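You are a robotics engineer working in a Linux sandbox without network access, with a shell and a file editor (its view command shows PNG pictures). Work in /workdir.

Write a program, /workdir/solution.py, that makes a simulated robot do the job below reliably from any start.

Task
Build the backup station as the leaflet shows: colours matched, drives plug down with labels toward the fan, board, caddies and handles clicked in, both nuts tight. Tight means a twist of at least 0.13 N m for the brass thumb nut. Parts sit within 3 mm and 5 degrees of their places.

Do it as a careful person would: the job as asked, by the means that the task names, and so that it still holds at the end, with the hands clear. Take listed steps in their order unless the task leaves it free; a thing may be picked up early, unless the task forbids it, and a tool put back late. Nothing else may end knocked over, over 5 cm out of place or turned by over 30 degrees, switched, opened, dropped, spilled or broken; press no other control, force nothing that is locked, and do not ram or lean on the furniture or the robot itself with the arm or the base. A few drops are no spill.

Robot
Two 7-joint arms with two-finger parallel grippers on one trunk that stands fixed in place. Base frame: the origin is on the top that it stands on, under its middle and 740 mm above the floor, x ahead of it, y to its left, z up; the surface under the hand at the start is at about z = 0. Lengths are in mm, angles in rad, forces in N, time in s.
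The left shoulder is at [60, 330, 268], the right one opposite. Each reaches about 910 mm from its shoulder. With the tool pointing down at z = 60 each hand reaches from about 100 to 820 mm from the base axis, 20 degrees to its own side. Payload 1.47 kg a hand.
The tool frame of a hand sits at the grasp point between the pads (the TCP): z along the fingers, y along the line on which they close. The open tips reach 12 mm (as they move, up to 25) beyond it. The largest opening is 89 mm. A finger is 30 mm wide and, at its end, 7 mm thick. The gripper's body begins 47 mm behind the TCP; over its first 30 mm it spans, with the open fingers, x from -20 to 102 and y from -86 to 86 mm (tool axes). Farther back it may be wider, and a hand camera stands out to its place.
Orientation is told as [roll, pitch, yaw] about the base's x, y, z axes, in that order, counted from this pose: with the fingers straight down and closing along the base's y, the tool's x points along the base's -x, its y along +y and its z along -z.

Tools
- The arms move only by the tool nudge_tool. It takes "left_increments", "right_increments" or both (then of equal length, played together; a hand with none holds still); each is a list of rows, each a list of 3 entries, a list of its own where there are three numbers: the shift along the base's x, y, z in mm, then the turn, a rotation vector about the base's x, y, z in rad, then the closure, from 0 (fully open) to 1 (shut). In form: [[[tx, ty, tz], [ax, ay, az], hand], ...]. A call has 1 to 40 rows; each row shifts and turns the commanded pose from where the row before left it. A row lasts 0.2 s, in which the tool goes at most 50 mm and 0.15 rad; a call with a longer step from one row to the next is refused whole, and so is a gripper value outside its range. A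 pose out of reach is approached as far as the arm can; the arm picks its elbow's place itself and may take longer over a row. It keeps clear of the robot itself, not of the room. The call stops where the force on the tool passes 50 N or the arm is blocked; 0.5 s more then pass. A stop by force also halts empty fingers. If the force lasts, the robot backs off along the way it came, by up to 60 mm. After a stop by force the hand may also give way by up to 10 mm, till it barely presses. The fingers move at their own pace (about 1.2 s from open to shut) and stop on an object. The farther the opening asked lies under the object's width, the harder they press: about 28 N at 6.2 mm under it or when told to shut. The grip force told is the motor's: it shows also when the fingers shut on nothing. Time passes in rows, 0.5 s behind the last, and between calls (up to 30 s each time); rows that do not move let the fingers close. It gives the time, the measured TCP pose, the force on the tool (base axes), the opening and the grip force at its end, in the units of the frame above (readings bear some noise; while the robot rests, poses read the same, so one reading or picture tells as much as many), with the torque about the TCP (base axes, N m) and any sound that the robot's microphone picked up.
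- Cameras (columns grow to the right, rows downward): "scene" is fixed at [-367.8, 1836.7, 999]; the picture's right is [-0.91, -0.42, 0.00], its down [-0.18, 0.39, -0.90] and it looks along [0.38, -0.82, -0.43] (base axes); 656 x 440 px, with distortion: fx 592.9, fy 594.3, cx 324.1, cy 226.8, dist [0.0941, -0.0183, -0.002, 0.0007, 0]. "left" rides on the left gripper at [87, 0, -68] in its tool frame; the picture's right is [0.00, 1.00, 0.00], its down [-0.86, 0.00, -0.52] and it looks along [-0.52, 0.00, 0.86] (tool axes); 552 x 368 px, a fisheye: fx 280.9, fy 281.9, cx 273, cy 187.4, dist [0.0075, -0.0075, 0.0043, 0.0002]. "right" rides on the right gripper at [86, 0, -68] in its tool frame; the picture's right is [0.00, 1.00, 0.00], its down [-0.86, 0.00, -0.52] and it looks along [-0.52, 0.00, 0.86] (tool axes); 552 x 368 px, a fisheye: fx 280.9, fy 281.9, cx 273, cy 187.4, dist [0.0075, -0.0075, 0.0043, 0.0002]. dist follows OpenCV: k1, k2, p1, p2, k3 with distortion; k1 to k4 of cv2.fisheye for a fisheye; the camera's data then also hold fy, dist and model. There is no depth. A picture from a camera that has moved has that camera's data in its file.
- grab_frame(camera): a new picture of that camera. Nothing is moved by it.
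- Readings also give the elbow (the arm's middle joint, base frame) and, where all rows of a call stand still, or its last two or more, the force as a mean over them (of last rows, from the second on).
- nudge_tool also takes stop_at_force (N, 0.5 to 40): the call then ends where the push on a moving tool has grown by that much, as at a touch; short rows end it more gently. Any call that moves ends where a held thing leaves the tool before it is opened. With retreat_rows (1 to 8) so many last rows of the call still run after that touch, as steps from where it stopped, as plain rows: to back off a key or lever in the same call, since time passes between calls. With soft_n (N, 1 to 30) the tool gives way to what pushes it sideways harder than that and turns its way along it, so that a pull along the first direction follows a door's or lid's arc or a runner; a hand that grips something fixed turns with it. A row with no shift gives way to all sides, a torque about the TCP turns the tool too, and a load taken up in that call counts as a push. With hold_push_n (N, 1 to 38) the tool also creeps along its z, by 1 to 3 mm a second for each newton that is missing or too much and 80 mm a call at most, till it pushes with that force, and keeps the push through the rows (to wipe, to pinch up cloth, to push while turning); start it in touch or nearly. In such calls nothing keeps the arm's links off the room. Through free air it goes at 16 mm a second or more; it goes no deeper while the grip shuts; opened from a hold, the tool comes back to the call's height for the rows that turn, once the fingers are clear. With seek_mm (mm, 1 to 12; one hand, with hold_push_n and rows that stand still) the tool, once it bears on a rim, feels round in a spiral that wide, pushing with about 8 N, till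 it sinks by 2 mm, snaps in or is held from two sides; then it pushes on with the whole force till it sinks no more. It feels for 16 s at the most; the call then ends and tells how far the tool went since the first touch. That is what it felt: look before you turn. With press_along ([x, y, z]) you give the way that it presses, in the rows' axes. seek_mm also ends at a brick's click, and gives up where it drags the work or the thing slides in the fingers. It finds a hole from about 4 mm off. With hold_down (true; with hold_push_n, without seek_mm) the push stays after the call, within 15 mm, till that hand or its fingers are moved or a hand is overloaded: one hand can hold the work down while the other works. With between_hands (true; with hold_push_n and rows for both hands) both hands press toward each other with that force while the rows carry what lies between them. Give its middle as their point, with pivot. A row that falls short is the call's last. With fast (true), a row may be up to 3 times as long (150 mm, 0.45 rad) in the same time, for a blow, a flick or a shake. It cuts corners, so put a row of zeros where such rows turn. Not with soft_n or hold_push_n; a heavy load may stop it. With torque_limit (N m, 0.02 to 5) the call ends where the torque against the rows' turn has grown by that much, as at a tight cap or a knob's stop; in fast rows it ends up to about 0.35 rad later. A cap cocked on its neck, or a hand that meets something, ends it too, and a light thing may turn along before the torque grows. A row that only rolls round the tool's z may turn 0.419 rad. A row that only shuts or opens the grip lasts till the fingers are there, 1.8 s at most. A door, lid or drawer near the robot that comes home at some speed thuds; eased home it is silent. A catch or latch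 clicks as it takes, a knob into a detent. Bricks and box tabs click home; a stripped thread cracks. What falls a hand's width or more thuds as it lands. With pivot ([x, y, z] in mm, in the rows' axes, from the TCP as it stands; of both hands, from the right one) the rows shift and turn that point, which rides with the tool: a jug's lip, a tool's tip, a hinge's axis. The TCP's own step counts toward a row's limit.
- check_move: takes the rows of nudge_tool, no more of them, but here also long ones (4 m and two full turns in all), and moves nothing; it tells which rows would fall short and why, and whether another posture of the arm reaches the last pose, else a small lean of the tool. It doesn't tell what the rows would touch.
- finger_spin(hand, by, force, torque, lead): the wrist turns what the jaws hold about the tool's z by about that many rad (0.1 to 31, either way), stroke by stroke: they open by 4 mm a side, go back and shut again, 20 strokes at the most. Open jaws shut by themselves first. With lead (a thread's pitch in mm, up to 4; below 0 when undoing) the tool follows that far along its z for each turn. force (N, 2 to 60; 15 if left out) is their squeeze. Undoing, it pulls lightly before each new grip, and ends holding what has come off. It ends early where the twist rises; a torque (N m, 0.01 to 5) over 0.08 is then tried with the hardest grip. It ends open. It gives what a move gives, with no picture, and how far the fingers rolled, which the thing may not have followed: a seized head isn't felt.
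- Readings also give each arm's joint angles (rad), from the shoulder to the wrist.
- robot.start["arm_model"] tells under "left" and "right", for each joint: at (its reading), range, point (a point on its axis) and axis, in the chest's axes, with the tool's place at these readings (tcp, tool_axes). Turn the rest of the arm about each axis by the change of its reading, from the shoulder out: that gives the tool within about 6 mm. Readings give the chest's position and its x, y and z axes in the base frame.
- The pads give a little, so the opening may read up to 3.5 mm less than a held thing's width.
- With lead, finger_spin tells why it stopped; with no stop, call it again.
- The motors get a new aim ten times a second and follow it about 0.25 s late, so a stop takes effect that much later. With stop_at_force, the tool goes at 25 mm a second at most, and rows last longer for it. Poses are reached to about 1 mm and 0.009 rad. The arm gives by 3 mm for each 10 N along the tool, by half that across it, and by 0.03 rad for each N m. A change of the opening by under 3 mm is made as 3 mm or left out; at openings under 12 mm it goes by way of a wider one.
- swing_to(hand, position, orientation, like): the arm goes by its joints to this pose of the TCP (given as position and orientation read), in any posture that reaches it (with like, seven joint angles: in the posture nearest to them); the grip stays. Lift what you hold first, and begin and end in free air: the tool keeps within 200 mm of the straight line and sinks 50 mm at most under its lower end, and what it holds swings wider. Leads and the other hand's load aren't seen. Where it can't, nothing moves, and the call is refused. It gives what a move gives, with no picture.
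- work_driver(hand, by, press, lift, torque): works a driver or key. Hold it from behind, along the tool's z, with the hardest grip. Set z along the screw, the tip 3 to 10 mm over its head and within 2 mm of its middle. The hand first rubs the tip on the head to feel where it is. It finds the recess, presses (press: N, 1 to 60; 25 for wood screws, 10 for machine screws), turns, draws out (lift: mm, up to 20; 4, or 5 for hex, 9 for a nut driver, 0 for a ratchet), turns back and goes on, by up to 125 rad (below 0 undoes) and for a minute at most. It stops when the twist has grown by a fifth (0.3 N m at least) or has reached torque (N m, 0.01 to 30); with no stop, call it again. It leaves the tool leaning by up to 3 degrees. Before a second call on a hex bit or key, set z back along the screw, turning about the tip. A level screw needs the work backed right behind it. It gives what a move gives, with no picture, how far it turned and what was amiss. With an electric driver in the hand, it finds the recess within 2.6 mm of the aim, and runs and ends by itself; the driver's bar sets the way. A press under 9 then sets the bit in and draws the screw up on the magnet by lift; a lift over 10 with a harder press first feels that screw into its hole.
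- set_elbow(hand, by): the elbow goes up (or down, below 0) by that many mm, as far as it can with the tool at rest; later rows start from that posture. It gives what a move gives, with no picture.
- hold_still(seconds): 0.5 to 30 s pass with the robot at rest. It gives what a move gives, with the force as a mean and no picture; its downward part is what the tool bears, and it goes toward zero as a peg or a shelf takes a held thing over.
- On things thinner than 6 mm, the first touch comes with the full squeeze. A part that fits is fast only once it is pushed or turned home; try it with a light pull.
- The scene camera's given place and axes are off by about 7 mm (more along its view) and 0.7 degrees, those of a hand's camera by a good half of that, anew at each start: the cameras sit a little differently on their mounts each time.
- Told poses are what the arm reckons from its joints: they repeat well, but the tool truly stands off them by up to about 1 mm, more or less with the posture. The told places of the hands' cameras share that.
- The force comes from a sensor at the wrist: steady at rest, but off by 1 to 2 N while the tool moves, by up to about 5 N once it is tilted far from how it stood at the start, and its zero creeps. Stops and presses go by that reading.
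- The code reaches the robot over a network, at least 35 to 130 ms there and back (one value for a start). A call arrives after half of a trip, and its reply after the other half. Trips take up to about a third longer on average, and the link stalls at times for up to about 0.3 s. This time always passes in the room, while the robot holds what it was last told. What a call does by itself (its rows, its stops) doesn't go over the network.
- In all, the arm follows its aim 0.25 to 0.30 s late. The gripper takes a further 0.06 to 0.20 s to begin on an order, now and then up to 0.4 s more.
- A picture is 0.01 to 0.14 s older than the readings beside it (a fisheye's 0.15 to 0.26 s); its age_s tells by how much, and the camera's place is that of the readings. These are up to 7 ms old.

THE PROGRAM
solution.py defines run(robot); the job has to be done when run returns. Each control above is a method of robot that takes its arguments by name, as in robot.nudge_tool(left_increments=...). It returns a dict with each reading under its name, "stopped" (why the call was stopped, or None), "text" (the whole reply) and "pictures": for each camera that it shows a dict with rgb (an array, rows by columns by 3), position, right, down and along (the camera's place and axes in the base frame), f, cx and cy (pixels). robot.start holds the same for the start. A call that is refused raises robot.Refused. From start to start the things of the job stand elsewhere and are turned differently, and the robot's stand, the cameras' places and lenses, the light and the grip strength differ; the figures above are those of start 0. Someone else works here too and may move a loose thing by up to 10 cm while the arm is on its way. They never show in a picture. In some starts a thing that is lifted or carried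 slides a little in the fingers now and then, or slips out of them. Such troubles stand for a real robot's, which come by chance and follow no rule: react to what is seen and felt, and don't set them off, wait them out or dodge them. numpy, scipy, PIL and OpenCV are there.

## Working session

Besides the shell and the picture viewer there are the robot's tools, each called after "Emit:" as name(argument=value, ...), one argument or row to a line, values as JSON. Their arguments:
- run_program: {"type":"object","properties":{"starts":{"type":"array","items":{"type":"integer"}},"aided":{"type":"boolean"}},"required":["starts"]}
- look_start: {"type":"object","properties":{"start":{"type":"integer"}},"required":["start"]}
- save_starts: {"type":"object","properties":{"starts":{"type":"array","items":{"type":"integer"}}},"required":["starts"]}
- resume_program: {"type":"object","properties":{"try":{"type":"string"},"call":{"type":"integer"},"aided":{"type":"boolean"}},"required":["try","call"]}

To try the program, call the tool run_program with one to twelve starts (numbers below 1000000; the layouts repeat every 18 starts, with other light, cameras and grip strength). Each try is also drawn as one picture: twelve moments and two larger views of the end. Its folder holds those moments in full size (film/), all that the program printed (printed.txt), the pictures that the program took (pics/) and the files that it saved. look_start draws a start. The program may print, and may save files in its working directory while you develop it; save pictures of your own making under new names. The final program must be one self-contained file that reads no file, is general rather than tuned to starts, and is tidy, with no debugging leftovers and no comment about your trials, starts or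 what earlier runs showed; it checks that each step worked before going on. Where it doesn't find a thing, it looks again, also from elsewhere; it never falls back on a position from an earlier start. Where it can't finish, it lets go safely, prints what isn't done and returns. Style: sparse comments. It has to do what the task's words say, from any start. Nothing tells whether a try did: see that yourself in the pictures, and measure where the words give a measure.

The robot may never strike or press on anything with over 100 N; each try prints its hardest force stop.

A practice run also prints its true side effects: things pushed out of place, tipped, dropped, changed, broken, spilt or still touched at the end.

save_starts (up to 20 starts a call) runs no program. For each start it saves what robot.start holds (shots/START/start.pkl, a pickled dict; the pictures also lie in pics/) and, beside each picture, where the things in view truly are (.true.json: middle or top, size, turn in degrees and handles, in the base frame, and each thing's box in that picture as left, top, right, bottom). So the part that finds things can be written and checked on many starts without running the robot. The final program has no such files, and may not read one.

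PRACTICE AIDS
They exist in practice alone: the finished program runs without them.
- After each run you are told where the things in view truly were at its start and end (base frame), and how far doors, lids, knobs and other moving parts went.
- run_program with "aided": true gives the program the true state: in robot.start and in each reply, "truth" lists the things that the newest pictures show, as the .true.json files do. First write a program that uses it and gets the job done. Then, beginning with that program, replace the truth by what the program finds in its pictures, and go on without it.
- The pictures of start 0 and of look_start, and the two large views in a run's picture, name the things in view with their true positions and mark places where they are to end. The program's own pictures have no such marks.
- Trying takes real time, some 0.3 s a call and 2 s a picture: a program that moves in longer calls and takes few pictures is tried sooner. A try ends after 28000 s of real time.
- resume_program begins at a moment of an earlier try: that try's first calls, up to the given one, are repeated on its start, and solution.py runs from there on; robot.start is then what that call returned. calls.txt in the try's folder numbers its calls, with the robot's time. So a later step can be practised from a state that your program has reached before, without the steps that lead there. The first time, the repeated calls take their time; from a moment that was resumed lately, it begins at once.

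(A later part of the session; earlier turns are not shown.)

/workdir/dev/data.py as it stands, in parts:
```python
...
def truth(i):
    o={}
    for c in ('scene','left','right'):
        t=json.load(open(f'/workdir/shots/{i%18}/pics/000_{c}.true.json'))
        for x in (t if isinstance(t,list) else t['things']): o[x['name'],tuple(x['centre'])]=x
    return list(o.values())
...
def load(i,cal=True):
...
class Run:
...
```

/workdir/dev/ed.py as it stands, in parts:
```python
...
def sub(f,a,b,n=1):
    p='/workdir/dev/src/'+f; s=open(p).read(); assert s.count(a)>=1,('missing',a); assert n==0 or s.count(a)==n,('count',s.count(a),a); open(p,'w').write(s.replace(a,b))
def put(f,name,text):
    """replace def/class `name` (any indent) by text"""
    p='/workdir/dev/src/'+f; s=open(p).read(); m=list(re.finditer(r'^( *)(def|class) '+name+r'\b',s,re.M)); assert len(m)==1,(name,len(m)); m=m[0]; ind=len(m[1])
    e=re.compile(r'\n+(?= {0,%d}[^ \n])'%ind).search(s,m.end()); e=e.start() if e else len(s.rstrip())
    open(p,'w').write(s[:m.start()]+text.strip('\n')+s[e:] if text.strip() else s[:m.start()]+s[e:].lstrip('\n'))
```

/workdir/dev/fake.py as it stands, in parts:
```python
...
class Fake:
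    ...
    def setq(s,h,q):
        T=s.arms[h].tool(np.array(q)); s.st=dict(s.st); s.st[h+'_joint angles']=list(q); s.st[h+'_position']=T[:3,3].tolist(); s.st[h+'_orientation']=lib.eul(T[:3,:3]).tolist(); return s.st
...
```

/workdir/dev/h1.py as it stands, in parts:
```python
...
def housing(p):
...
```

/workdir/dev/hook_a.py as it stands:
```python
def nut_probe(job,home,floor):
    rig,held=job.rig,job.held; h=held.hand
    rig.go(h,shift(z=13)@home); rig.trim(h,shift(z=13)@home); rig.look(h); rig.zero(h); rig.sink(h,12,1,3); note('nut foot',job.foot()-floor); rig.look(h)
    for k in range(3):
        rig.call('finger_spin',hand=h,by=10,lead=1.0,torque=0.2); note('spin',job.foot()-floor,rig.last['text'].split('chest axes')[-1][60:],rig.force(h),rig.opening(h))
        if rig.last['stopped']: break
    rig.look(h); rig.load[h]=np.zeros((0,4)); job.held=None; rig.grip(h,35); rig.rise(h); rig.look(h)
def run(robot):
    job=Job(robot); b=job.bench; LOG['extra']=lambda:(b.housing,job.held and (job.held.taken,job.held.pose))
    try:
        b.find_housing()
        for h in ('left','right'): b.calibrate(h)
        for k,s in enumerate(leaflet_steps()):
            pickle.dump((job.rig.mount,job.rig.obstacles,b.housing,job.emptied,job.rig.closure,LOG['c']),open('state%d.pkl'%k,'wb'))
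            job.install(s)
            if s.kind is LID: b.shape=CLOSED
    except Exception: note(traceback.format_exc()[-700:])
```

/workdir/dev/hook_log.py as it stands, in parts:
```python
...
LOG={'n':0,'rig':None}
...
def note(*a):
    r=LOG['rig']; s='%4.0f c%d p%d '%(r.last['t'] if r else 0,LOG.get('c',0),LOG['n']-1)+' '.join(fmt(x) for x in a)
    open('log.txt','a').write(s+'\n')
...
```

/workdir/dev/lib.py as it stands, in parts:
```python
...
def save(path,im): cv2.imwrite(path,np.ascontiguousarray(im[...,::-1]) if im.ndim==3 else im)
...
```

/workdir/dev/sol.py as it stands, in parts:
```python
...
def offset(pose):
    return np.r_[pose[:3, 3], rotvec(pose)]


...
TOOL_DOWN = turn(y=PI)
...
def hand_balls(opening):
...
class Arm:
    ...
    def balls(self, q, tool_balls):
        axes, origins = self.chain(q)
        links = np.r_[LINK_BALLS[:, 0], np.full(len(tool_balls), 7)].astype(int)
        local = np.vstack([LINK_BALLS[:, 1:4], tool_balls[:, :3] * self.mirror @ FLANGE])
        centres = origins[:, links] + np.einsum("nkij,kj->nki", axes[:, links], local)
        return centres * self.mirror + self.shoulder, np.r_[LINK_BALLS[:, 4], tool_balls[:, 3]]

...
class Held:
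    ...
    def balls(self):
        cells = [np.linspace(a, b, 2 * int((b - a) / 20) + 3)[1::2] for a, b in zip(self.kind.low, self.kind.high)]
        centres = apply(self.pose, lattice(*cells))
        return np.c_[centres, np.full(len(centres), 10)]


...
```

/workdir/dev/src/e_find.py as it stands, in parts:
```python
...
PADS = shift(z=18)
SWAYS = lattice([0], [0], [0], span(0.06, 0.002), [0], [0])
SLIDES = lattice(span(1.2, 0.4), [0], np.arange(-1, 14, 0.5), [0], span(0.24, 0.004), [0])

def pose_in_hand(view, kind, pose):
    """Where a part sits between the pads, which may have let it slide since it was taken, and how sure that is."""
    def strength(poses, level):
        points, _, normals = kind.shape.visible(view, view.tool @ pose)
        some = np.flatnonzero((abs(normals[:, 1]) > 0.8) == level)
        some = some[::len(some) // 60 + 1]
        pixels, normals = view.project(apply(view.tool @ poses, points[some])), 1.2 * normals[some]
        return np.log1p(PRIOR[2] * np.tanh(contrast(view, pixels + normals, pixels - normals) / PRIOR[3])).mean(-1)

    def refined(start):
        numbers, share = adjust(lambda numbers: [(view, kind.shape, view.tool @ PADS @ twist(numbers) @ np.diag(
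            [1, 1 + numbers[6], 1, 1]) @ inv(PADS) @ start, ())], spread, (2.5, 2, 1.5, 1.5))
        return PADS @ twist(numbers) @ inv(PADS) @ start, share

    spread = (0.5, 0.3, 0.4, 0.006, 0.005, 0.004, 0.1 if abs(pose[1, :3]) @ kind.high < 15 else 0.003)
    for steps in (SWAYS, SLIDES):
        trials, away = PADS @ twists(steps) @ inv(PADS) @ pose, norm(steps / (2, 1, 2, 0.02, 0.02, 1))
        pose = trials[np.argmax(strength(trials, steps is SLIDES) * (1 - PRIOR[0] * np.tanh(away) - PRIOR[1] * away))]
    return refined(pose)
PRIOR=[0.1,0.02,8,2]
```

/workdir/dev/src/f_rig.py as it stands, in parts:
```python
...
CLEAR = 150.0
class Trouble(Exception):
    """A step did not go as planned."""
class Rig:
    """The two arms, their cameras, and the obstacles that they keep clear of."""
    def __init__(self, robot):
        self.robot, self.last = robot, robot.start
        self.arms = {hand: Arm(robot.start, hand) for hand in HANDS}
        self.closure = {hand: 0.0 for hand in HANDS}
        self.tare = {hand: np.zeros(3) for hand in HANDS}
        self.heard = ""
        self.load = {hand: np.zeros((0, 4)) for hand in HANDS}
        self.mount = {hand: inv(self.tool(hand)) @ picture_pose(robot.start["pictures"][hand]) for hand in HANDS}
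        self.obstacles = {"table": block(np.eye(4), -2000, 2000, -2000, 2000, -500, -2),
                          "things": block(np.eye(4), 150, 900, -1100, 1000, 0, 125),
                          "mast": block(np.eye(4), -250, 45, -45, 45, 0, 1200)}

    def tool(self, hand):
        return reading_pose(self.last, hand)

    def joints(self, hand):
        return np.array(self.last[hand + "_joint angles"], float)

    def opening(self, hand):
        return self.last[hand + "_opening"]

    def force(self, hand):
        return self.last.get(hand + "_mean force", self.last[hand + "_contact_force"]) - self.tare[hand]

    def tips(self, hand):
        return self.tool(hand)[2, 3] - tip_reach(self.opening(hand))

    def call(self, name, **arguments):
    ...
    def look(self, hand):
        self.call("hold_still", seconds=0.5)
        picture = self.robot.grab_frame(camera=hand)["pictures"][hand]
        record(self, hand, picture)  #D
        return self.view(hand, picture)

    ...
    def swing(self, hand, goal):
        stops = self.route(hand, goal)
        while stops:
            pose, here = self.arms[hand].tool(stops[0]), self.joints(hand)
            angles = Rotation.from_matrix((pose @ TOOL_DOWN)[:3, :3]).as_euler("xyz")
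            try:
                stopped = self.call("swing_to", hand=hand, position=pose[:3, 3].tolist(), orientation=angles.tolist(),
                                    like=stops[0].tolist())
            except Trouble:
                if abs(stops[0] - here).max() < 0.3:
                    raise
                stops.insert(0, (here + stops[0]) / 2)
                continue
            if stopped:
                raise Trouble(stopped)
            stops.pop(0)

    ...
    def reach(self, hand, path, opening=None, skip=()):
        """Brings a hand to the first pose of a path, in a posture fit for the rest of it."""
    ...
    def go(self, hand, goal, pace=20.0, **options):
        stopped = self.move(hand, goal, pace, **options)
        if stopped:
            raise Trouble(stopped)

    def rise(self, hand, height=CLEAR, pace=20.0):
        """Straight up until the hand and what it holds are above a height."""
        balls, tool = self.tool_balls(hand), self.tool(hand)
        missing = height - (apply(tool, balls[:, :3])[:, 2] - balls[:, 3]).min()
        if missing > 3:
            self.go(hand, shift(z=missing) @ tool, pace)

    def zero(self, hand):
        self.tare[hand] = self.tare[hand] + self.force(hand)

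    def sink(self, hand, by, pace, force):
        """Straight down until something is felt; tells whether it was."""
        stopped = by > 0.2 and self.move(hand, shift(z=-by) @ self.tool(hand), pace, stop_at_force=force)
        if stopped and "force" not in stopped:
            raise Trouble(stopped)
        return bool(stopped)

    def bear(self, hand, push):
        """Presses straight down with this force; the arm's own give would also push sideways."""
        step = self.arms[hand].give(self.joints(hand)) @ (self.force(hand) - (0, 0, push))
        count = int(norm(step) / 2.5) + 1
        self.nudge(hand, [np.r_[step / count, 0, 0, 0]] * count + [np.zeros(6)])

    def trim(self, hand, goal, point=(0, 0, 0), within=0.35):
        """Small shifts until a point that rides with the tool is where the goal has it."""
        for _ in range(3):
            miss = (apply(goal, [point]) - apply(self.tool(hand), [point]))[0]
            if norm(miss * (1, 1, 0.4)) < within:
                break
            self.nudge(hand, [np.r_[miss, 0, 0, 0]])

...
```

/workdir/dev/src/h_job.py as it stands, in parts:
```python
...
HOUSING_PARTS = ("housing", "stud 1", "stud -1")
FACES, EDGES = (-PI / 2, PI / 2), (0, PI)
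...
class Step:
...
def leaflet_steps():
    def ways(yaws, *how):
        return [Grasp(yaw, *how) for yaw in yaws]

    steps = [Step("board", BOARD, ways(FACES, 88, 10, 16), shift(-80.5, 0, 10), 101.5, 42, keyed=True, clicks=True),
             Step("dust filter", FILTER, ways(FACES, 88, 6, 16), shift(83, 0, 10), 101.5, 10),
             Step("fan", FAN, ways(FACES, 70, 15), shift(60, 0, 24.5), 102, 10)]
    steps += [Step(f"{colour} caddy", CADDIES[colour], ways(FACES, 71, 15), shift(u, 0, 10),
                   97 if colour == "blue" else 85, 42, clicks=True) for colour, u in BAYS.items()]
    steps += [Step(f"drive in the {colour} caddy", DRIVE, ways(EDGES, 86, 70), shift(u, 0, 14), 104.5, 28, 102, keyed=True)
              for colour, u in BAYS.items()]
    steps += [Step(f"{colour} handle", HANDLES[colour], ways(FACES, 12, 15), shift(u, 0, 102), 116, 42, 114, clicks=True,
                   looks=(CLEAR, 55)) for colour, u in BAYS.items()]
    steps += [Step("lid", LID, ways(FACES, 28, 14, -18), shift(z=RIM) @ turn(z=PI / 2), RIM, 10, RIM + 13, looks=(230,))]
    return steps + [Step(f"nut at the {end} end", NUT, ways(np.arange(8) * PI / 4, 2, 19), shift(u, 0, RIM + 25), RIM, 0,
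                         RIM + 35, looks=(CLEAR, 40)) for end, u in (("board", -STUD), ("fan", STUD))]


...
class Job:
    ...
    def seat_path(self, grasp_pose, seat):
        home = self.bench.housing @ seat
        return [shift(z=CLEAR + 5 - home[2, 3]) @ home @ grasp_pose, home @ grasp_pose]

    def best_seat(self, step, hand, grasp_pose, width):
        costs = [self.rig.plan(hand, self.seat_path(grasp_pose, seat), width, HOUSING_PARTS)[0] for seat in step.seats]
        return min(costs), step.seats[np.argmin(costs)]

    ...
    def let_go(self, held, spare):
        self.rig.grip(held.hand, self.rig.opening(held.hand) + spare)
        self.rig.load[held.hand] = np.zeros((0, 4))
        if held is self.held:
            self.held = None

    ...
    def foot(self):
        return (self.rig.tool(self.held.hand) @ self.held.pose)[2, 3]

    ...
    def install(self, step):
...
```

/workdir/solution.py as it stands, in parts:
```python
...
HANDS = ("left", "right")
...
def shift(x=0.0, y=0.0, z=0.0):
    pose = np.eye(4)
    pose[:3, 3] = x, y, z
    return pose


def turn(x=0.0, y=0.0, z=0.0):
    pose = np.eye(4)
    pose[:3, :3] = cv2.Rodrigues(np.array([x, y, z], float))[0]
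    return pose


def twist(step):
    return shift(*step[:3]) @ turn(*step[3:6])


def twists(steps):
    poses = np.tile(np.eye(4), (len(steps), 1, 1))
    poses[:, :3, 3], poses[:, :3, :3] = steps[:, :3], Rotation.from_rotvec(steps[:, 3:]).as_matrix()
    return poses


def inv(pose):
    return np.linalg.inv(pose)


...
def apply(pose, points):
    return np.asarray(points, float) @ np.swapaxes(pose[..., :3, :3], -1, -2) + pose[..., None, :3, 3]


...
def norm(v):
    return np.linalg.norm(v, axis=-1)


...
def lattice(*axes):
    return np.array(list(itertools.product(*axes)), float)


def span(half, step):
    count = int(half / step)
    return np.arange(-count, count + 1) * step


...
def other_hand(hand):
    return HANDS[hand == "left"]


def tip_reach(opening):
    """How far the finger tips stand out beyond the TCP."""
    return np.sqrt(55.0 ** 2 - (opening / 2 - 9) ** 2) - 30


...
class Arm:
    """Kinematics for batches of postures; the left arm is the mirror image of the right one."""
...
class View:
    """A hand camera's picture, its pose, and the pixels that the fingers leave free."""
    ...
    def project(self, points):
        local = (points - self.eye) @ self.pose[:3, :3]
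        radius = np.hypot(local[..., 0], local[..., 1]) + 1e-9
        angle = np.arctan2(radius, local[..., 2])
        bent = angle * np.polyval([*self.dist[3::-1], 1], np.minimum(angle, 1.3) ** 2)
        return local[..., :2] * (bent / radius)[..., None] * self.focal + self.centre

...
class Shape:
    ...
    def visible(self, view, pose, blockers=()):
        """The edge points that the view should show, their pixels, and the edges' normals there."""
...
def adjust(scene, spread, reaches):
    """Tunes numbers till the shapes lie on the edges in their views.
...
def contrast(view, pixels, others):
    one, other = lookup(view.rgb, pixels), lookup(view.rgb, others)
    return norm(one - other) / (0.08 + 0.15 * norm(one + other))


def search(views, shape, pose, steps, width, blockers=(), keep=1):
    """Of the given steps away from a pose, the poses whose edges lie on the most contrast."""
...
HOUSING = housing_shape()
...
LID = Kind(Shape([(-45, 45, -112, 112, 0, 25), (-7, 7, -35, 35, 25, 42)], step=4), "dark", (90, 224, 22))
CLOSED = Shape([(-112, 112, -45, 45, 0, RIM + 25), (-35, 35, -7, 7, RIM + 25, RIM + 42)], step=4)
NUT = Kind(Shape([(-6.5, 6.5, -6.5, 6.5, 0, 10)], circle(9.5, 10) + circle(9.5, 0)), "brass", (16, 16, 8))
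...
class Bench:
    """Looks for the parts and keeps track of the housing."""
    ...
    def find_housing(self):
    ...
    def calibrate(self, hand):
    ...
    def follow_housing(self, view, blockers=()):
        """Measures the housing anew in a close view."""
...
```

```bash
cd /workdir/dev; cat > e.py <<'EOF'
from ed import *
sub('e_find.py','PRIOR=[0.1,0.02,8,2]\n','')
put('e_find.py','pose_in_hand','''
def slide_in_hand(view, kind, pose):
    """Roughly where a part has got to between the pads since it was taken."""
    for steps in (SWAYS, SLIDES):
        points, _, normals = kind.shape.visible(view, view.tool @ pose)
        telling = np.flatnonzero((abs(normals[:, 1]) > 0.8) == (steps is SLIDES))
        telling = telling[::len(telling) // 60 + 1]
        if len(telling):
            trials, away = PADS @ twists(steps) @ inv(PADS) @ pose, norm(steps / (2, 1, 2, 0.02, 0.02, 1))
            pixels, normals = view.project(apply(view.tool @ trials, points[telling])), 1.2 * normals[telling]
            merit = np.log1p(8 * np.tanh(contrast(view, pixels + normals, pixels - normals) / 2)).mean(1)
            pose = trials[np.argmax(merit * (1 - 0.1 * np.tanh(away) - 0.02 * away))]
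    return pose


def pose_in_hand(view, kind, pose):
    """A held part's exact pose in the tool's frame; blur makes a thin one look thicker or thinner."""
    def scene(numbers):
        stretch = np.diag([1, 1 + numbers[6], 1, 1])
        return [(view, kind.shape, view.tool @ PADS @ twist(numbers) @ stretch @ inv(PADS) @ pose, ())]

    spread = (0.6, 0.3, 0.4, 0.006, 0.005, 0.004, 0.1 if abs(pose[1, :3]) @ kind.high < 15 else 0.003)
    numbers, share = adjust(scene, spread, (3, 2, 1.5, 1.5))
    return PADS @ twist(numbers) @ inv(PADS) @ pose, share
''')
put('h_job.py','inspect','')
put('h_job.py','feed','''
    def feed(self, part, depth):
        """Lowers the held part from a pose until its foot is at a depth, feeling for the way in."""
        rig, held, hand = self.rig, self.held, self.held.hand
        length = held.pose[2, 3] - PADS[2, 3]
        tall = length > 50
        offsets = lattice(span(3.4, 1.7), span(12.5, 2.5) if tall else span(3.4, 1.7))
        doubt = norm(offsets * (1.6 if tall else 1.1, 1))
        for _ in range(20):
            aside, doubt[doubt.argmin()] = offsets[doubt.argmin()], np.inf
            # A foot that is far off has swung there about the pads.
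            lean = tall * (aside - np.clip(aside, -1.7, 1.7)) / length
            goal = part @ shift(*aside) @ turn(lean[1], -lean[0]) @ inv(held.pose)
            rig.go(hand, goal, 10)
            rig.trim(hand, goal, held.pose[:3, 3])
            rig.zero(hand)
            if rig.lower(hand, self.foot() - depth, 1.5, (3, 6, 9)):
                return
            corner = rig.lever(hand, rig.tool(hand) @ held.pose)[1]
            note("  stuck", aside, self.foot(), corner)  #D
            if tall and abs(corner) > 20:
                doubt += 3 * ((offsets[:, 1] - aside[1]) * corner >= 0)
            rig.bear(hand, 0)
            rig.go(hand, shift(z=4) @ rig.tool(hand), 10)
            part = shift(z=self.foot() - part[2, 3]) @ part
        raise Trouble("it does not go in")
''')
put('h_job.py','insert','''
    def line_up(self, step):
        """Carries the held part to just above its seat, and gives the seat's pose as seen from there."""
        rig, held, hand = self.rig, self.held, self.held.hand
        seat = self.best_seat(step, hand, inv(held.pose), held.width)[1]
        path = self.seat_path(inv(held.pose), seat)
        if held.kind is LID:
            across = self.bench.housing[:3, 1]
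            path.insert(0, shift(*(-125 * np.sign(across[0]) * across)) @ path[0])
        rig.reach(hand, path, skip=HOUSING_PARTS)
        for near in (False, True):
            view = rig.look(hand)
            held.pose, share = pose_in_hand(view, held.kind, held.pose if near else slide_in_hand(view, held.kind, held.taken))
            note("  in hand", share, inv(PADS) @ held.pose @ inv(held.taken) @ PADS)  #D
            if not (near and held.kind is LID):
                home = self.bench.follow_housing(view, [(held.kind.shape, view.tool @ held.pose)]) @ seat
            if not near:
                for height in (CLEAR, step.mouth + 14)[held.kind is not LID:]:
                    rig.go(hand, shift(z=height - seat[2, 3]) @ home @ inv(held.pose), 10)
        return home

    def insert(self, step):
        rig, held, hand = self.rig, self.held, self.held.hand
        home = self.line_up(step)
        floor, mouth = home[2, 3], home[2, 3] + step.mouth - step.seats[0][2, 3]
        if held.kind is NUT:
            return nut_probe(self, home @ inv(held.pose), floor)  #D
        self.feed(shift(z=mouth + 10 - floor) @ home, max(mouth - 12, self.foot() - rig.tips(hand) + step.lowest))
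        note("  fed", inv(home) @ rig.tool(hand) @ held.pose)  #D
        rest = min(rig.tips(hand) - step.lowest, self.foot() - floor - 1)
        rig.lower(hand, rest, 5 if rest > 20 else 2, (6, 9, 13))
        note("  down", inv(home) @ rig.tool(hand) @ held.pose, rig.force(hand))  #D
        if norm(rig.force(hand)) > 2:
            rig.bear(hand, 0)
        if self.foot() > floor + max(0.55 * (mouth - floor), 9):
            raise Trouble("it jams on the way in")
        self.let_go(held, 4)
        rig.go(hand, shift(z=25) @ rig.tool(hand), 5, stop_at_force=4)
        rig.rise(hand)
''')
sub('f_rig.py','''    def trim(self''','''    def lower(self, hand, by, pace, pushes):
        """Down by so much, bearing on what stops the hand with each push in turn; tells whether it got there."""
        goal = self.height(hand) - by
        while self.sink(hand, self.height(hand) - goal, pace, pushes[0]) and self.height(hand) > goal + 1:
            stuck = self.height(hand)
            for push in pushes[1:]:
                if self.height(hand) > stuck - 1.5:
                    self.bear(hand, push)
            note("  bore", stuck - goal, self.height(hand) - goal, self.force(hand))  #D
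            if self.height(hand) > stuck - 1.5:
                return False
            if norm(self.force(hand)) > 2:
                self.bear(hand, 0)
        return True

    def trim(self''')
sub('f_rig.py','''    def tips(self, hand):
        return self.tool(hand)[2, 3] - tip_reach(self.opening(hand))
''','''    def lever(self, hand, frame):
        """Where in a frame's xy plane the push on the tool acts."""
        force = self.force(hand)
        moment = 1000 * (self.last[hand + "_moment"] - self.tare[hand][3:]) + np.cross(self.tool(hand)[:3, 3] - frame[:3, 3], force)
        return (np.cross(frame[:3, 2], moment) @ frame[:3, :2]) / max(force @ frame[:3, 2], 3)

    def height(self, hand):
        return self.last[hand + "_position"][2]

    def tips(self, hand):
        return self.height(hand) - tip_reach(self.opening(hand))
''')
sub('f_rig.py','self.last[hand + "_contact_force"]) - self.tare[hand]','self.last[hand + "_contact_force"]) - self.tare[hand][:3]')
sub('f_rig.py','self.tare = {hand: np.zeros(3)','self.tare = {hand: np.zeros(6)')
sub('f_rig.py','self.tare[hand] = self.tare[hand] + self.force(hand)','self.tare[hand] = np.r_[self.tare[hand][:3] + self.force(hand), self.last[hand + "_moment"]]')
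sub('f_rig.py','''            except Trouble:
                if abs''','''            except Trouble:
                note("  refused", hand, here, stops[0], self.joints(other_hand(hand)))  #D
                if abs''')
for a,b in (('ways(FACES, 88, 10, 16)','ways(FACES, 84, 10, 16)'),('ways(FACES, 88, 6, 16)','ways(FACES, 81, 6, 16)'),('ways(FACES, 70, 15)','ways(FACES, 63, 15)'),('ways(FACES, 71, 15)','ways(FACES, 65, 15)'),('ways(EDGES, 86, 70)','ways(EDGES, 82, 70)'),('ways(FACES, 12, 15)','ways(FACES, 9, 15)')): sub('h_job.py',a,b)
EOF
./py e.py; python3 - <<'EOF'
s=open('/workdir/dev/hook_a.py').read(); s=s[:s.index('def run(')]+'''def run(robot):
    k0=0
    if RESUME:
        d,k0=RESUME; d='/workdir/runs/'+d; job=Job.__new__(Job); job.rig=r=Rig.__new__(Rig); job.bench=b=Bench.__new__(Bench)
        rd,vs,b.housing,job.emptied,c=pickle.load(open(d+'/state%d.pkl'%k0,'rb')); r.__dict__.update(rd); r.robot=robot; r.last=robot.start; LOG['c']=c
        r.arms={h:Arm(rd['start'],h) for h in HANDS}; b.rig=r; job.held=None; b.shape=CLOSED if k0>15 else HOUSING; b.views=[]
        for x in vs: v=View.__new__(View); v.__dict__.update(x); v.rgb=v.rgb.astype(np.float32); v.free=v.free.astype(np.float32); v.hsv=cv2.cvtColor(v.rgb,cv2.COLOR_RGB2HSV); b.views.append(v)
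    else:
        job=Job(robot); b=job.bench; job.rig.start={k:robot.start[k] for k in ('arm_model','chest position')}
    LOG['extra']=lambda:(b.housing,job.held and (job.held.taken,job.held.pose))
    try:
        if not RESUME:
            b.find_housing()
            for h in ('left','right'): b.calibrate(h)
        for k,s in list(enumerate(leaflet_steps()))[k0:]:
            vs=[dict(v.__dict__,rgb=v.rgb.astype(np.float16),free=v.free>0,hsv=0,masks={}) for v in b.views]
            pickle.dump(({k:v for k,v in job.rig.__dict__.items() if k not in ('robot','arms','last')},vs,b.housing,job.emptied,LOG['c']),open('state%d.pkl'%k,'wb'))
            job.install(s)
            if s.kind is LID: b.shape=CLOSED
    except Exception: note(traceback.format_exc()[-700:])
RESUME=None
'''
open('/workdir/dev/hook_a.py','w').write(s)
EOF
./mk hook_log.py hook_a.py; df -h /workdir | tail -1; cat > t.py <<'EOF'
from data import *
d='/workdir/runs/012_start27'; m,o,H,e,cl,c=pickle.load(open(d+'/state12.pkl','rb')); print(c)
R=Run('012_start27'); n=int(re.search(r' p(\d+) housing',open(d+'/log.txt').read())[1])+1; vs=[]
for k in range(n):
    v=R[k]; v.pose=v.tool@m[v.hand]; vs.append(dict(v.__dict__,rgb=v.rgb.astype(np.float16),free=v.free>0,hsv=0,masks={}))
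st=pickle.load(open('/workdir/shots/9/start.pkl','rb'))
rd=dict(mount=m,obstacles=o,closure=cl,tare={h:np.zeros(6) for h in HANDS},heard='',load={h:np.zeros((0,4)) for h in HANDS},start={k:st[k] for k in ('arm_model','chest position')})
pickle.dump((rd,vs,H,e,c),open(d+'/state12.pkl','wb'))
print([ (Arm(pickle.load(open(f'/workdir/shots/{i}/start.pkl','rb')),'left').shoulder) for i in (0,1,9)])
EOF
./py t.py; echo "RESUME=('012_start27',12)" >> ../solution.py; sed -n '628,636p' ../runs/012_start27/calls.txt; grep -E 'proud|== green h' ../runs/012_start27/log.txt | tail -2
```

```text
/dev/vda        252G  2.2G   79G   3% /
632
[array([ 60.1, 330.2, 268. ]), array([ 60.1, 330. , 268.1]), array([ 60. , 330.1, 268.1])]
628 893.3 s nudge_tool
629 895.1 s nudge_tool
630 896.8 s nudge_tool
631 899.0 s nudge_tool
632 900.0 s nudge_tool
633 903.0 s nudge_tool
634 905.0 s nudge_tool
635 907.0 s swing_to
636 908.1 s swing_to
 899 c631 p105   proud 0.74 [1.29 1.82 4.02] snap
 900 c632 p105 == green handle
```

Emit:
resume_program(
  try="012_start27",
  call=632,
)

```text
start 27: the program ran to its end; ended at 911 s after 7 calls; force stops 0; side effects: none; picture: runs/013_start27/film.png
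truly, at the start (base frame, mm): backup station housing middle [473.0, -23.0, 68.0], turned 99.0 degrees; backup drive middle [522.0, 310.0, 56.0], turned -88.0 degrees; backup drive middle [523.0, 272.0, 56.0], turned 92.0 degrees; backup drive middle [525.0, 234.0, 56.0], turned 92.0 degrees; backup drive middle [526.0, 196.0, 56.0], turned -88.0 degrees; case fan middle [528.0, 153.0, 46.0], turned -88.0 degrees; dust filter middle [439.0, -401.0, 55.0], turned -72.0 degrees; station lid middle [214.0, -42.0, 21.0], turned -104.0 degrees; red caddy middle [388.0, -240.0, 52.0], turned -72.0 degrees; red caddy handle middle [261.0, 226.0, 8.0], turned 65.0 degrees; yellow caddy middle [415.0, -326.0, 52.0], turned -72.0 degrees; yellow caddy handle middle [325.0, 150.0, 8.0], turned 106.0 degrees; green caddy middle [374.0, -197.0, 52.0], turned -72.0 degrees; green caddy handle middle [174.0, 315.0, 8.0], turned 139.0 degrees; blue caddy middle [402.0, -283.0, 52.0], turned -72.0 degrees; blue caddy handle middle [367.0, 252.0, 8.0], turned 104.0 degrees
truly, at the end (base frame, mm): backup station housing middle [473.0, -24.0, 68.0], turned 99.0 degrees; backup drive middle [467.0, 8.0, 64.0], turned 99.0 degrees; backup drive middle [471.0, -19.0, 64.0], turned 99.0 degrees; backup drive middle [480.0, -74.0, 64.0], turned 99.0 degrees; backup drive middle [476.0, -47.0, 64.0], turned 99.0 degrees; case fan middle [463.0, 37.0, 64.0], turned -81.0 degrees; dust filter middle [459.0, 59.0, 59.0], turned -81.0 degrees; station lid middle [214.0, -42.0, 21.0], turned -104.0 degrees; red caddy middle [481.0, -75.0, 56.0], turned -81.0 degrees; red caddy handle middle [261.0, 226.0, 8.0], turned 65.0 degrees; yellow caddy middle [476.0, -47.0, 56.0], turned -81.0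 degrees; yellow caddy handle middle [325.0, 150.0, 8.0], turned 106.0 degrees; green caddy middle [472.0, -20.0, 56.0], turned -81.0 degrees; green caddy handle middle [174.0, 315.0, 8.0], turned 139.0 degrees; blue caddy middle [468.0, 8.0, 56.0], turned -81.0 degrees; blue caddy handle middle [468.0, 8.0, 112.0], turned 99.0 degrees
```

```bash
cd /workdir/dev; ./lg ../runs/013_start27 | cut -c1-220; cat > t.py <<'EOF'
from data import *
np.set_printoptions(suppress=True,linewidth=200,precision=2)
st=pickle.load(open('/workdir/shots/9/start.pkl','rb')); A=Arm(st,'left')
for l in open('/workdir/runs/013_start27/log.txt'):
    if '  refused' in l:
        q=[np.array(x.split(),float) for x in re.findall(r'\[([^\]]*)\]',l)]
        print(offset(A.tool(q[0])@TOOL_DOWN),offset(A.tool(q[1])@TOOL_DOWN))
print(A.limits.T)
EOF
./py t.py
```

```text
c632 p-1 == green handle
c632 p-1 candidates [[0.54 [183.2 309.6]]]
c634 p-1 refused right [0.69 0.24 0.0 1.9 -0.0 1.0 2.11] [1.12 0.76 0.43 1.2 -0.31 1.25 2.26] [-0.4 -0.76 -0.01 2.29 -0.0 1.61 -0.4]
c635 p-1 refused right [0.91 0.5 0.21 1.54 -0.15 1.13 2.18] [1.12 0.76 0.43 1.2 -0.31 1.25 2.26] [-0.4 -0.76 -0.01 2.29 -0.0 1.61 -0.4]
c636 p-1 refused right [1.03 0.63 0.3 1.37 -0.22 1.19 2.21] [1.12 0.76 0.43 1.2 -0.31 1.25 2.26] [-0.4 -0.76 -0.01 2.29 -0.0 1.61 -0.4]
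c636 p-1 rig.reach(hand, [above(pose @ grasp.pose, grasp.opening, step.looks[0]), pose @ grasp.pose], skip=["table"])
[466.68  -5.55 174.03   0.    -0.    -1.72] [ 179.07 -314.02  160.15    0.      0.01   -2.42]
[ 350.68 -192.73  170.35    0.04    0.02   -2.12] [ 179.07 -314.02  160.15    0.      0.01   -2.42]
[ 267.7  -262.05  163.26    0.04    0.02   -2.29] [ 179.07 -314.02  160.15    0.      0.01   -2.42]
[[-3.05 -2.02 -3.05 -0.05 -3.05 -1.66 -3.05]
 [ 3.05  2.06  3.05  3.16  3.05  3.11  3.05]]
```

```bash
cd /workdir/dev; cat fake.py; cat > t.py <<'EOF'
from data import *
for i in range(18):
    o=[]
    for x in truth(i):
        if 'handle' in x['name'] or 'lid' in x['name']:
            c=np.array(x['centre']); d=min(norm(c[:2]-(60,330)),norm(c[:2]-(60,-330)))
            o.append('%s(%d,%d,%d|%d)%s'%(x['name'][0] if 'lid' not in x['name'] else 'L',*c,x['yaw'],'*%d'%d if d<190 else ''))
    print(i,' '.join(o))
EOF
./py t.py
```

```text
import lib,pickle,time,copy
from sol import *
class Fake:
    class Refused(Exception): pass
    def __init__(s,i):
        s.start=pickle.load(open(f'/workdir/shots/{i}/start.pkl','rb')); s.st=dict(s.start); s.st['stopped']=None; s.arms={h:Arm(s.start,h) for h in HANDS}; s.n=0
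    def setq(s,h,q):
        T=s.arms[h].tool(np.array(q)); s.st=dict(s.st); s.st[h+'_joint angles']=list(q); s.st[h+'_position']=T[:3,3].tolist(); s.st[h+'_orientation']=lib.eul(T[:3,:3]).tolist(); return s.st
    def swing_to(s,hand,position,orientation,like): s.n+=1; return s.setq(hand,like)
    def nudge_tool(s,**k):
        h=[h for h in HANDS if h+"_increments" in k][0]; q=np.array([s.st[h+"_joint angles"]])
        for t,r,c in k[h+"_increments"]:
            T=s.arms[h].tool(q[0]); p=T[:3,3]+t; T=turn(*r)@T; T[:3,3]=p; q=s.arms[h].follow(q,T)
        s.setq(h,q[0]); s.st[h+"_opening"]=88.9*(1-c); return s.st
    def hold_still(s,seconds): return s.st
    def grab_frame(s,camera): return s.start
0 L(270,-6,21|24) r(651,238,8|-12) y(305,356,8|-132) g(363,141,8|107) b(249,212,8|-137)
1 L(297,10,21|-92) r(369,267,10|-76) y(258,356,8|-89) g(337,171,10|-124) b(204,239,8|160)*170
2 L(177,-114,21|-146) r(225,40,8|107) y(359,283,10|-97) g(297,140,8|-7) b(371,72,8|163)
3 L(210,-4,21|-134) r(525,229,8|-171) y(148,218,8|127)*142 g(465,567,8|60) b(272,212,8|-70)
4 L(290,35,21|87) r(195,230,8|-172)*168 y(244,350,8|-173)*185 g(359,219,10|-95) b(360,276,10|-79)
5 L(284,-24,21|119) r(390,162,8|-165) y(220,227,8|154) g(302,142,8|-120) b(373,295,8|45)
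6 L(197,14,21|-79) r(292,9,8|-7) y(172,350,8|164)*113 g(327,267,8|-154) b(183,226,8|73)*161
7 L(204,99,21|165) r(262,-121,8|-153) y(278,189,10|-132) g(235,330,8|93)*175 b(311,241,10|-105)
8 L(324,-21,21|-99) r(187,100,8|-26) y(332,192,8|4) g(563,160,8|-18) b(291,351,8|123)
9 L(214,-42,21|-104) r(261,226,8|65) y(325,150,8|106) g(174,315,8|139)*114 b(367,252,8|104)
10 L(286,-54,21|75) r(263,218,8|-48) y(241,341,8|177)*181 g(282,123,8|154) b(363,248,8|-138)
11 L(269,-451,21|105) r(190,-42,8|-10) y(128,-60,8|151) g(286,-247,8|-96) b(333,10,8|167)
12 L(299,25,21|-85) r(126,136,8|-86) y(217,209,8|42) g(194,4,8|171) b(114,190,8|109)*150
13 L(303,-415,21|-112) r(372,178,8|105) y(269,59,8|-91) g(289,-158,8|91) b(313,112,8|-93)
14 L(280,2,21|-98) r(299,267,8|-121) y(322,335,8|-112) g(300,179,8|-5) b(131,-59,8|-132)
15 L(206,-42,21|-100) r(240,258,8|28) y(311,84,8|79) g(188,152,8|-163) b(336,173,8|-55)
16 L(190,-70,21|-142) r(275,185,8|101) y(573,256,8|-140) g(310,327,8|-119) b(239,98,8|-100)
17 L(342,-430,21|-81) r(330,-179,8|36) y(240,-58,8|-30) g(371,-73,8|104) b(217,-261,8|-148)*171
```

```bash
cd /workdir/runs/013_start27; python3 -c "
from PIL import Image
im=Image.open('film.png'); print(im.size); w,h=im.size; im.crop((0,h-int(w/2*0.75),w,h)).resize((1100,412)).save('/tmp/a.png')"
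```

```text
(1280, 1000)
```

View /tmp/a.png

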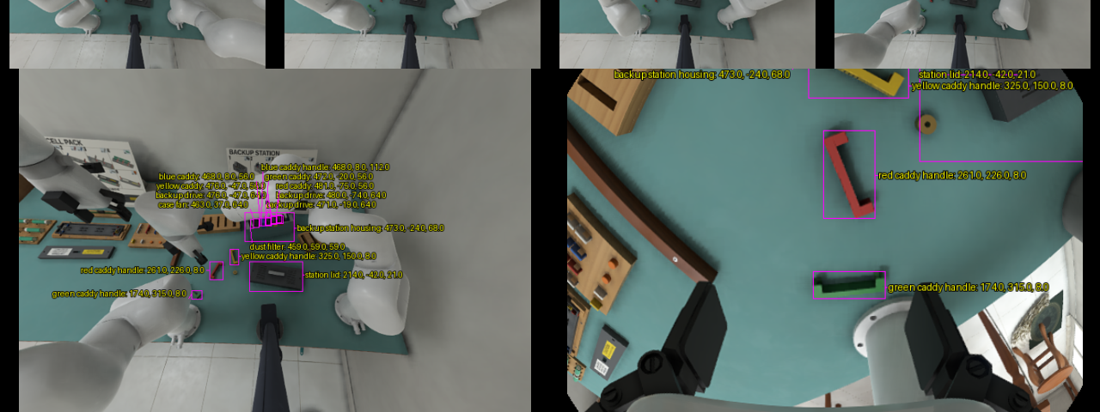

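```bash
cd /workdir/dev; cat > t.py <<'EOF'
from data import *
from fake import Fake
np.set_printoptions(suppress=True,linewidth=200,precision=1)
f=Fake(9); r=Rig(f); f.setq('left',[-0.4,-0.76,-0.01,2.29,0,1.61,-0.4]); r.last=f.st
for q in ([1.03,0.63,0.3,1.37,-0.22,1.19,2.21],[1.12,0.76,0.43,1.2,-0.31,1.25,2.26]):
    c,ra=r.arms['right'].balls(np.array([q]),hand_balls(88)); o,ro=r.arms['left'].balls(r.joints('left')[None],hand_balls(88))
    d=norm(c[0][:,None]-o[0])-ra[:,None]-ro
    for k in np.argsort(d.ravel())[:4]:
        i,j=np.unravel_index(k,d.shape); print(d[i,j].round(),i,j,c[0,i],o[0,j])
EOF
./py t.py; cat f3.py | head -30
```

```text
33.0 20 33 [262.2 268.5 405.1] [291.1 352.2 429.8]
39.0 20 32 [262.2 268.5 405.1] [291.1 361.6 409.1]
53.0 20 30 [262.2 268.5 405.1] [283.1 377.5 393. ]
57.0 20 31 [262.2 268.5 405.1] [299.1 377.6 393.1]
-14.0 33 4 [127.4 255.4 228.6] [ 89.2 261.  268.1]
-8.0 35 4 [162.5 295.9 255.2] [ 89.2 261.  268.1]
1.0 36 4 [172.3 307.5 295.2] [ 89.2 261.  268.1]
3.0 34 4 [157.3 289.7 224.3] [ 89.2 261.  268.1]
import lib,pickle,time
from sol import *
from scipy.optimize import least_squares
P=dict(px=15.5,py=7,tz=-1,iy=-0.3,fx=-15,rx=8,ry=13.3,bz=-37.5,d0=-45.5,d1=-52.5,dz=-1.5)
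def lines(p):
    return [((p['px'],p['py'],-15),(p['px'],p['py'],-1)),((p['px'],2.7,0),(p['px'],6.3,0)),((p['px'],3,0),(p['px'],6.6,0)),((-10,p['iy'],p['tz']),(10,p['iy'],p['tz'])),((p['fx'],p['iy'],-33),(p['fx'],p['iy'],-5)),((p['rx'],p['ry'],-31),(p['rx'],p['ry'],-12)),((p['px'],3,p['bz']),(p['px'],6.3,p['bz'])),((p['rx'],21,p['d0']),(p['rx'],27,p['d1']))]
def fingers(p,w):
    L=np.array(lines(p))+(0,w/2,tip_reach(w)+p['dz']); L=np.vstack([L,L*(1,-1,1)]); n=[10,3,3,12,16,12,3,8]*2
    s=Shape([],[((0,0,0),(1,0,0))]); s.points=np.vstack([np.linspace(a,b,k) for (a,b),k in zip(L,n)]); s.tangents=np.repeat(unit(L[:,1]-L[:,0]),n,0); return s
def calib(pic,tool,w,p=P):
    mount=inv(tool)@picture_pose(pic); v=View(pic,np.eye(4),mount,w); v.free[3:-3,3:-3]=1
    s=fingers(p,w); s.points=s.points-mount[:3,3]; at=shift(*mount[:3,3])
    f,sh=locate([v],s,at,lattice(span(12,1.5),span(8,1),span(12,1.5),[0],[0],[0]),(4,4,4,.01,.01,.01),3)
    return at@inv(f)@mount,sh,v
if __name__=='__main__':
  o=[]
  for i in range(18):
    s=pickle.load(open(f'../shots/{i}/start.pkl','rb'))
    for h in HANDS:
        t=time.time(); m,sh,v=calib(s['pictures'][h],reading_pose(s,h),s[h+'_opening']); e=np.r_[m[:3,3],lib.logm(m[:3,:3]@lib.CAMR.T)*1000]; o.append(e); print(i,h[0],e.round(1),round(sh,2),round(time.time()-t,1),end=' | ')
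    print()
  o=np.array(o); print(o[::2].mean(0),o[1::2].mean(0),o.std(0))
```

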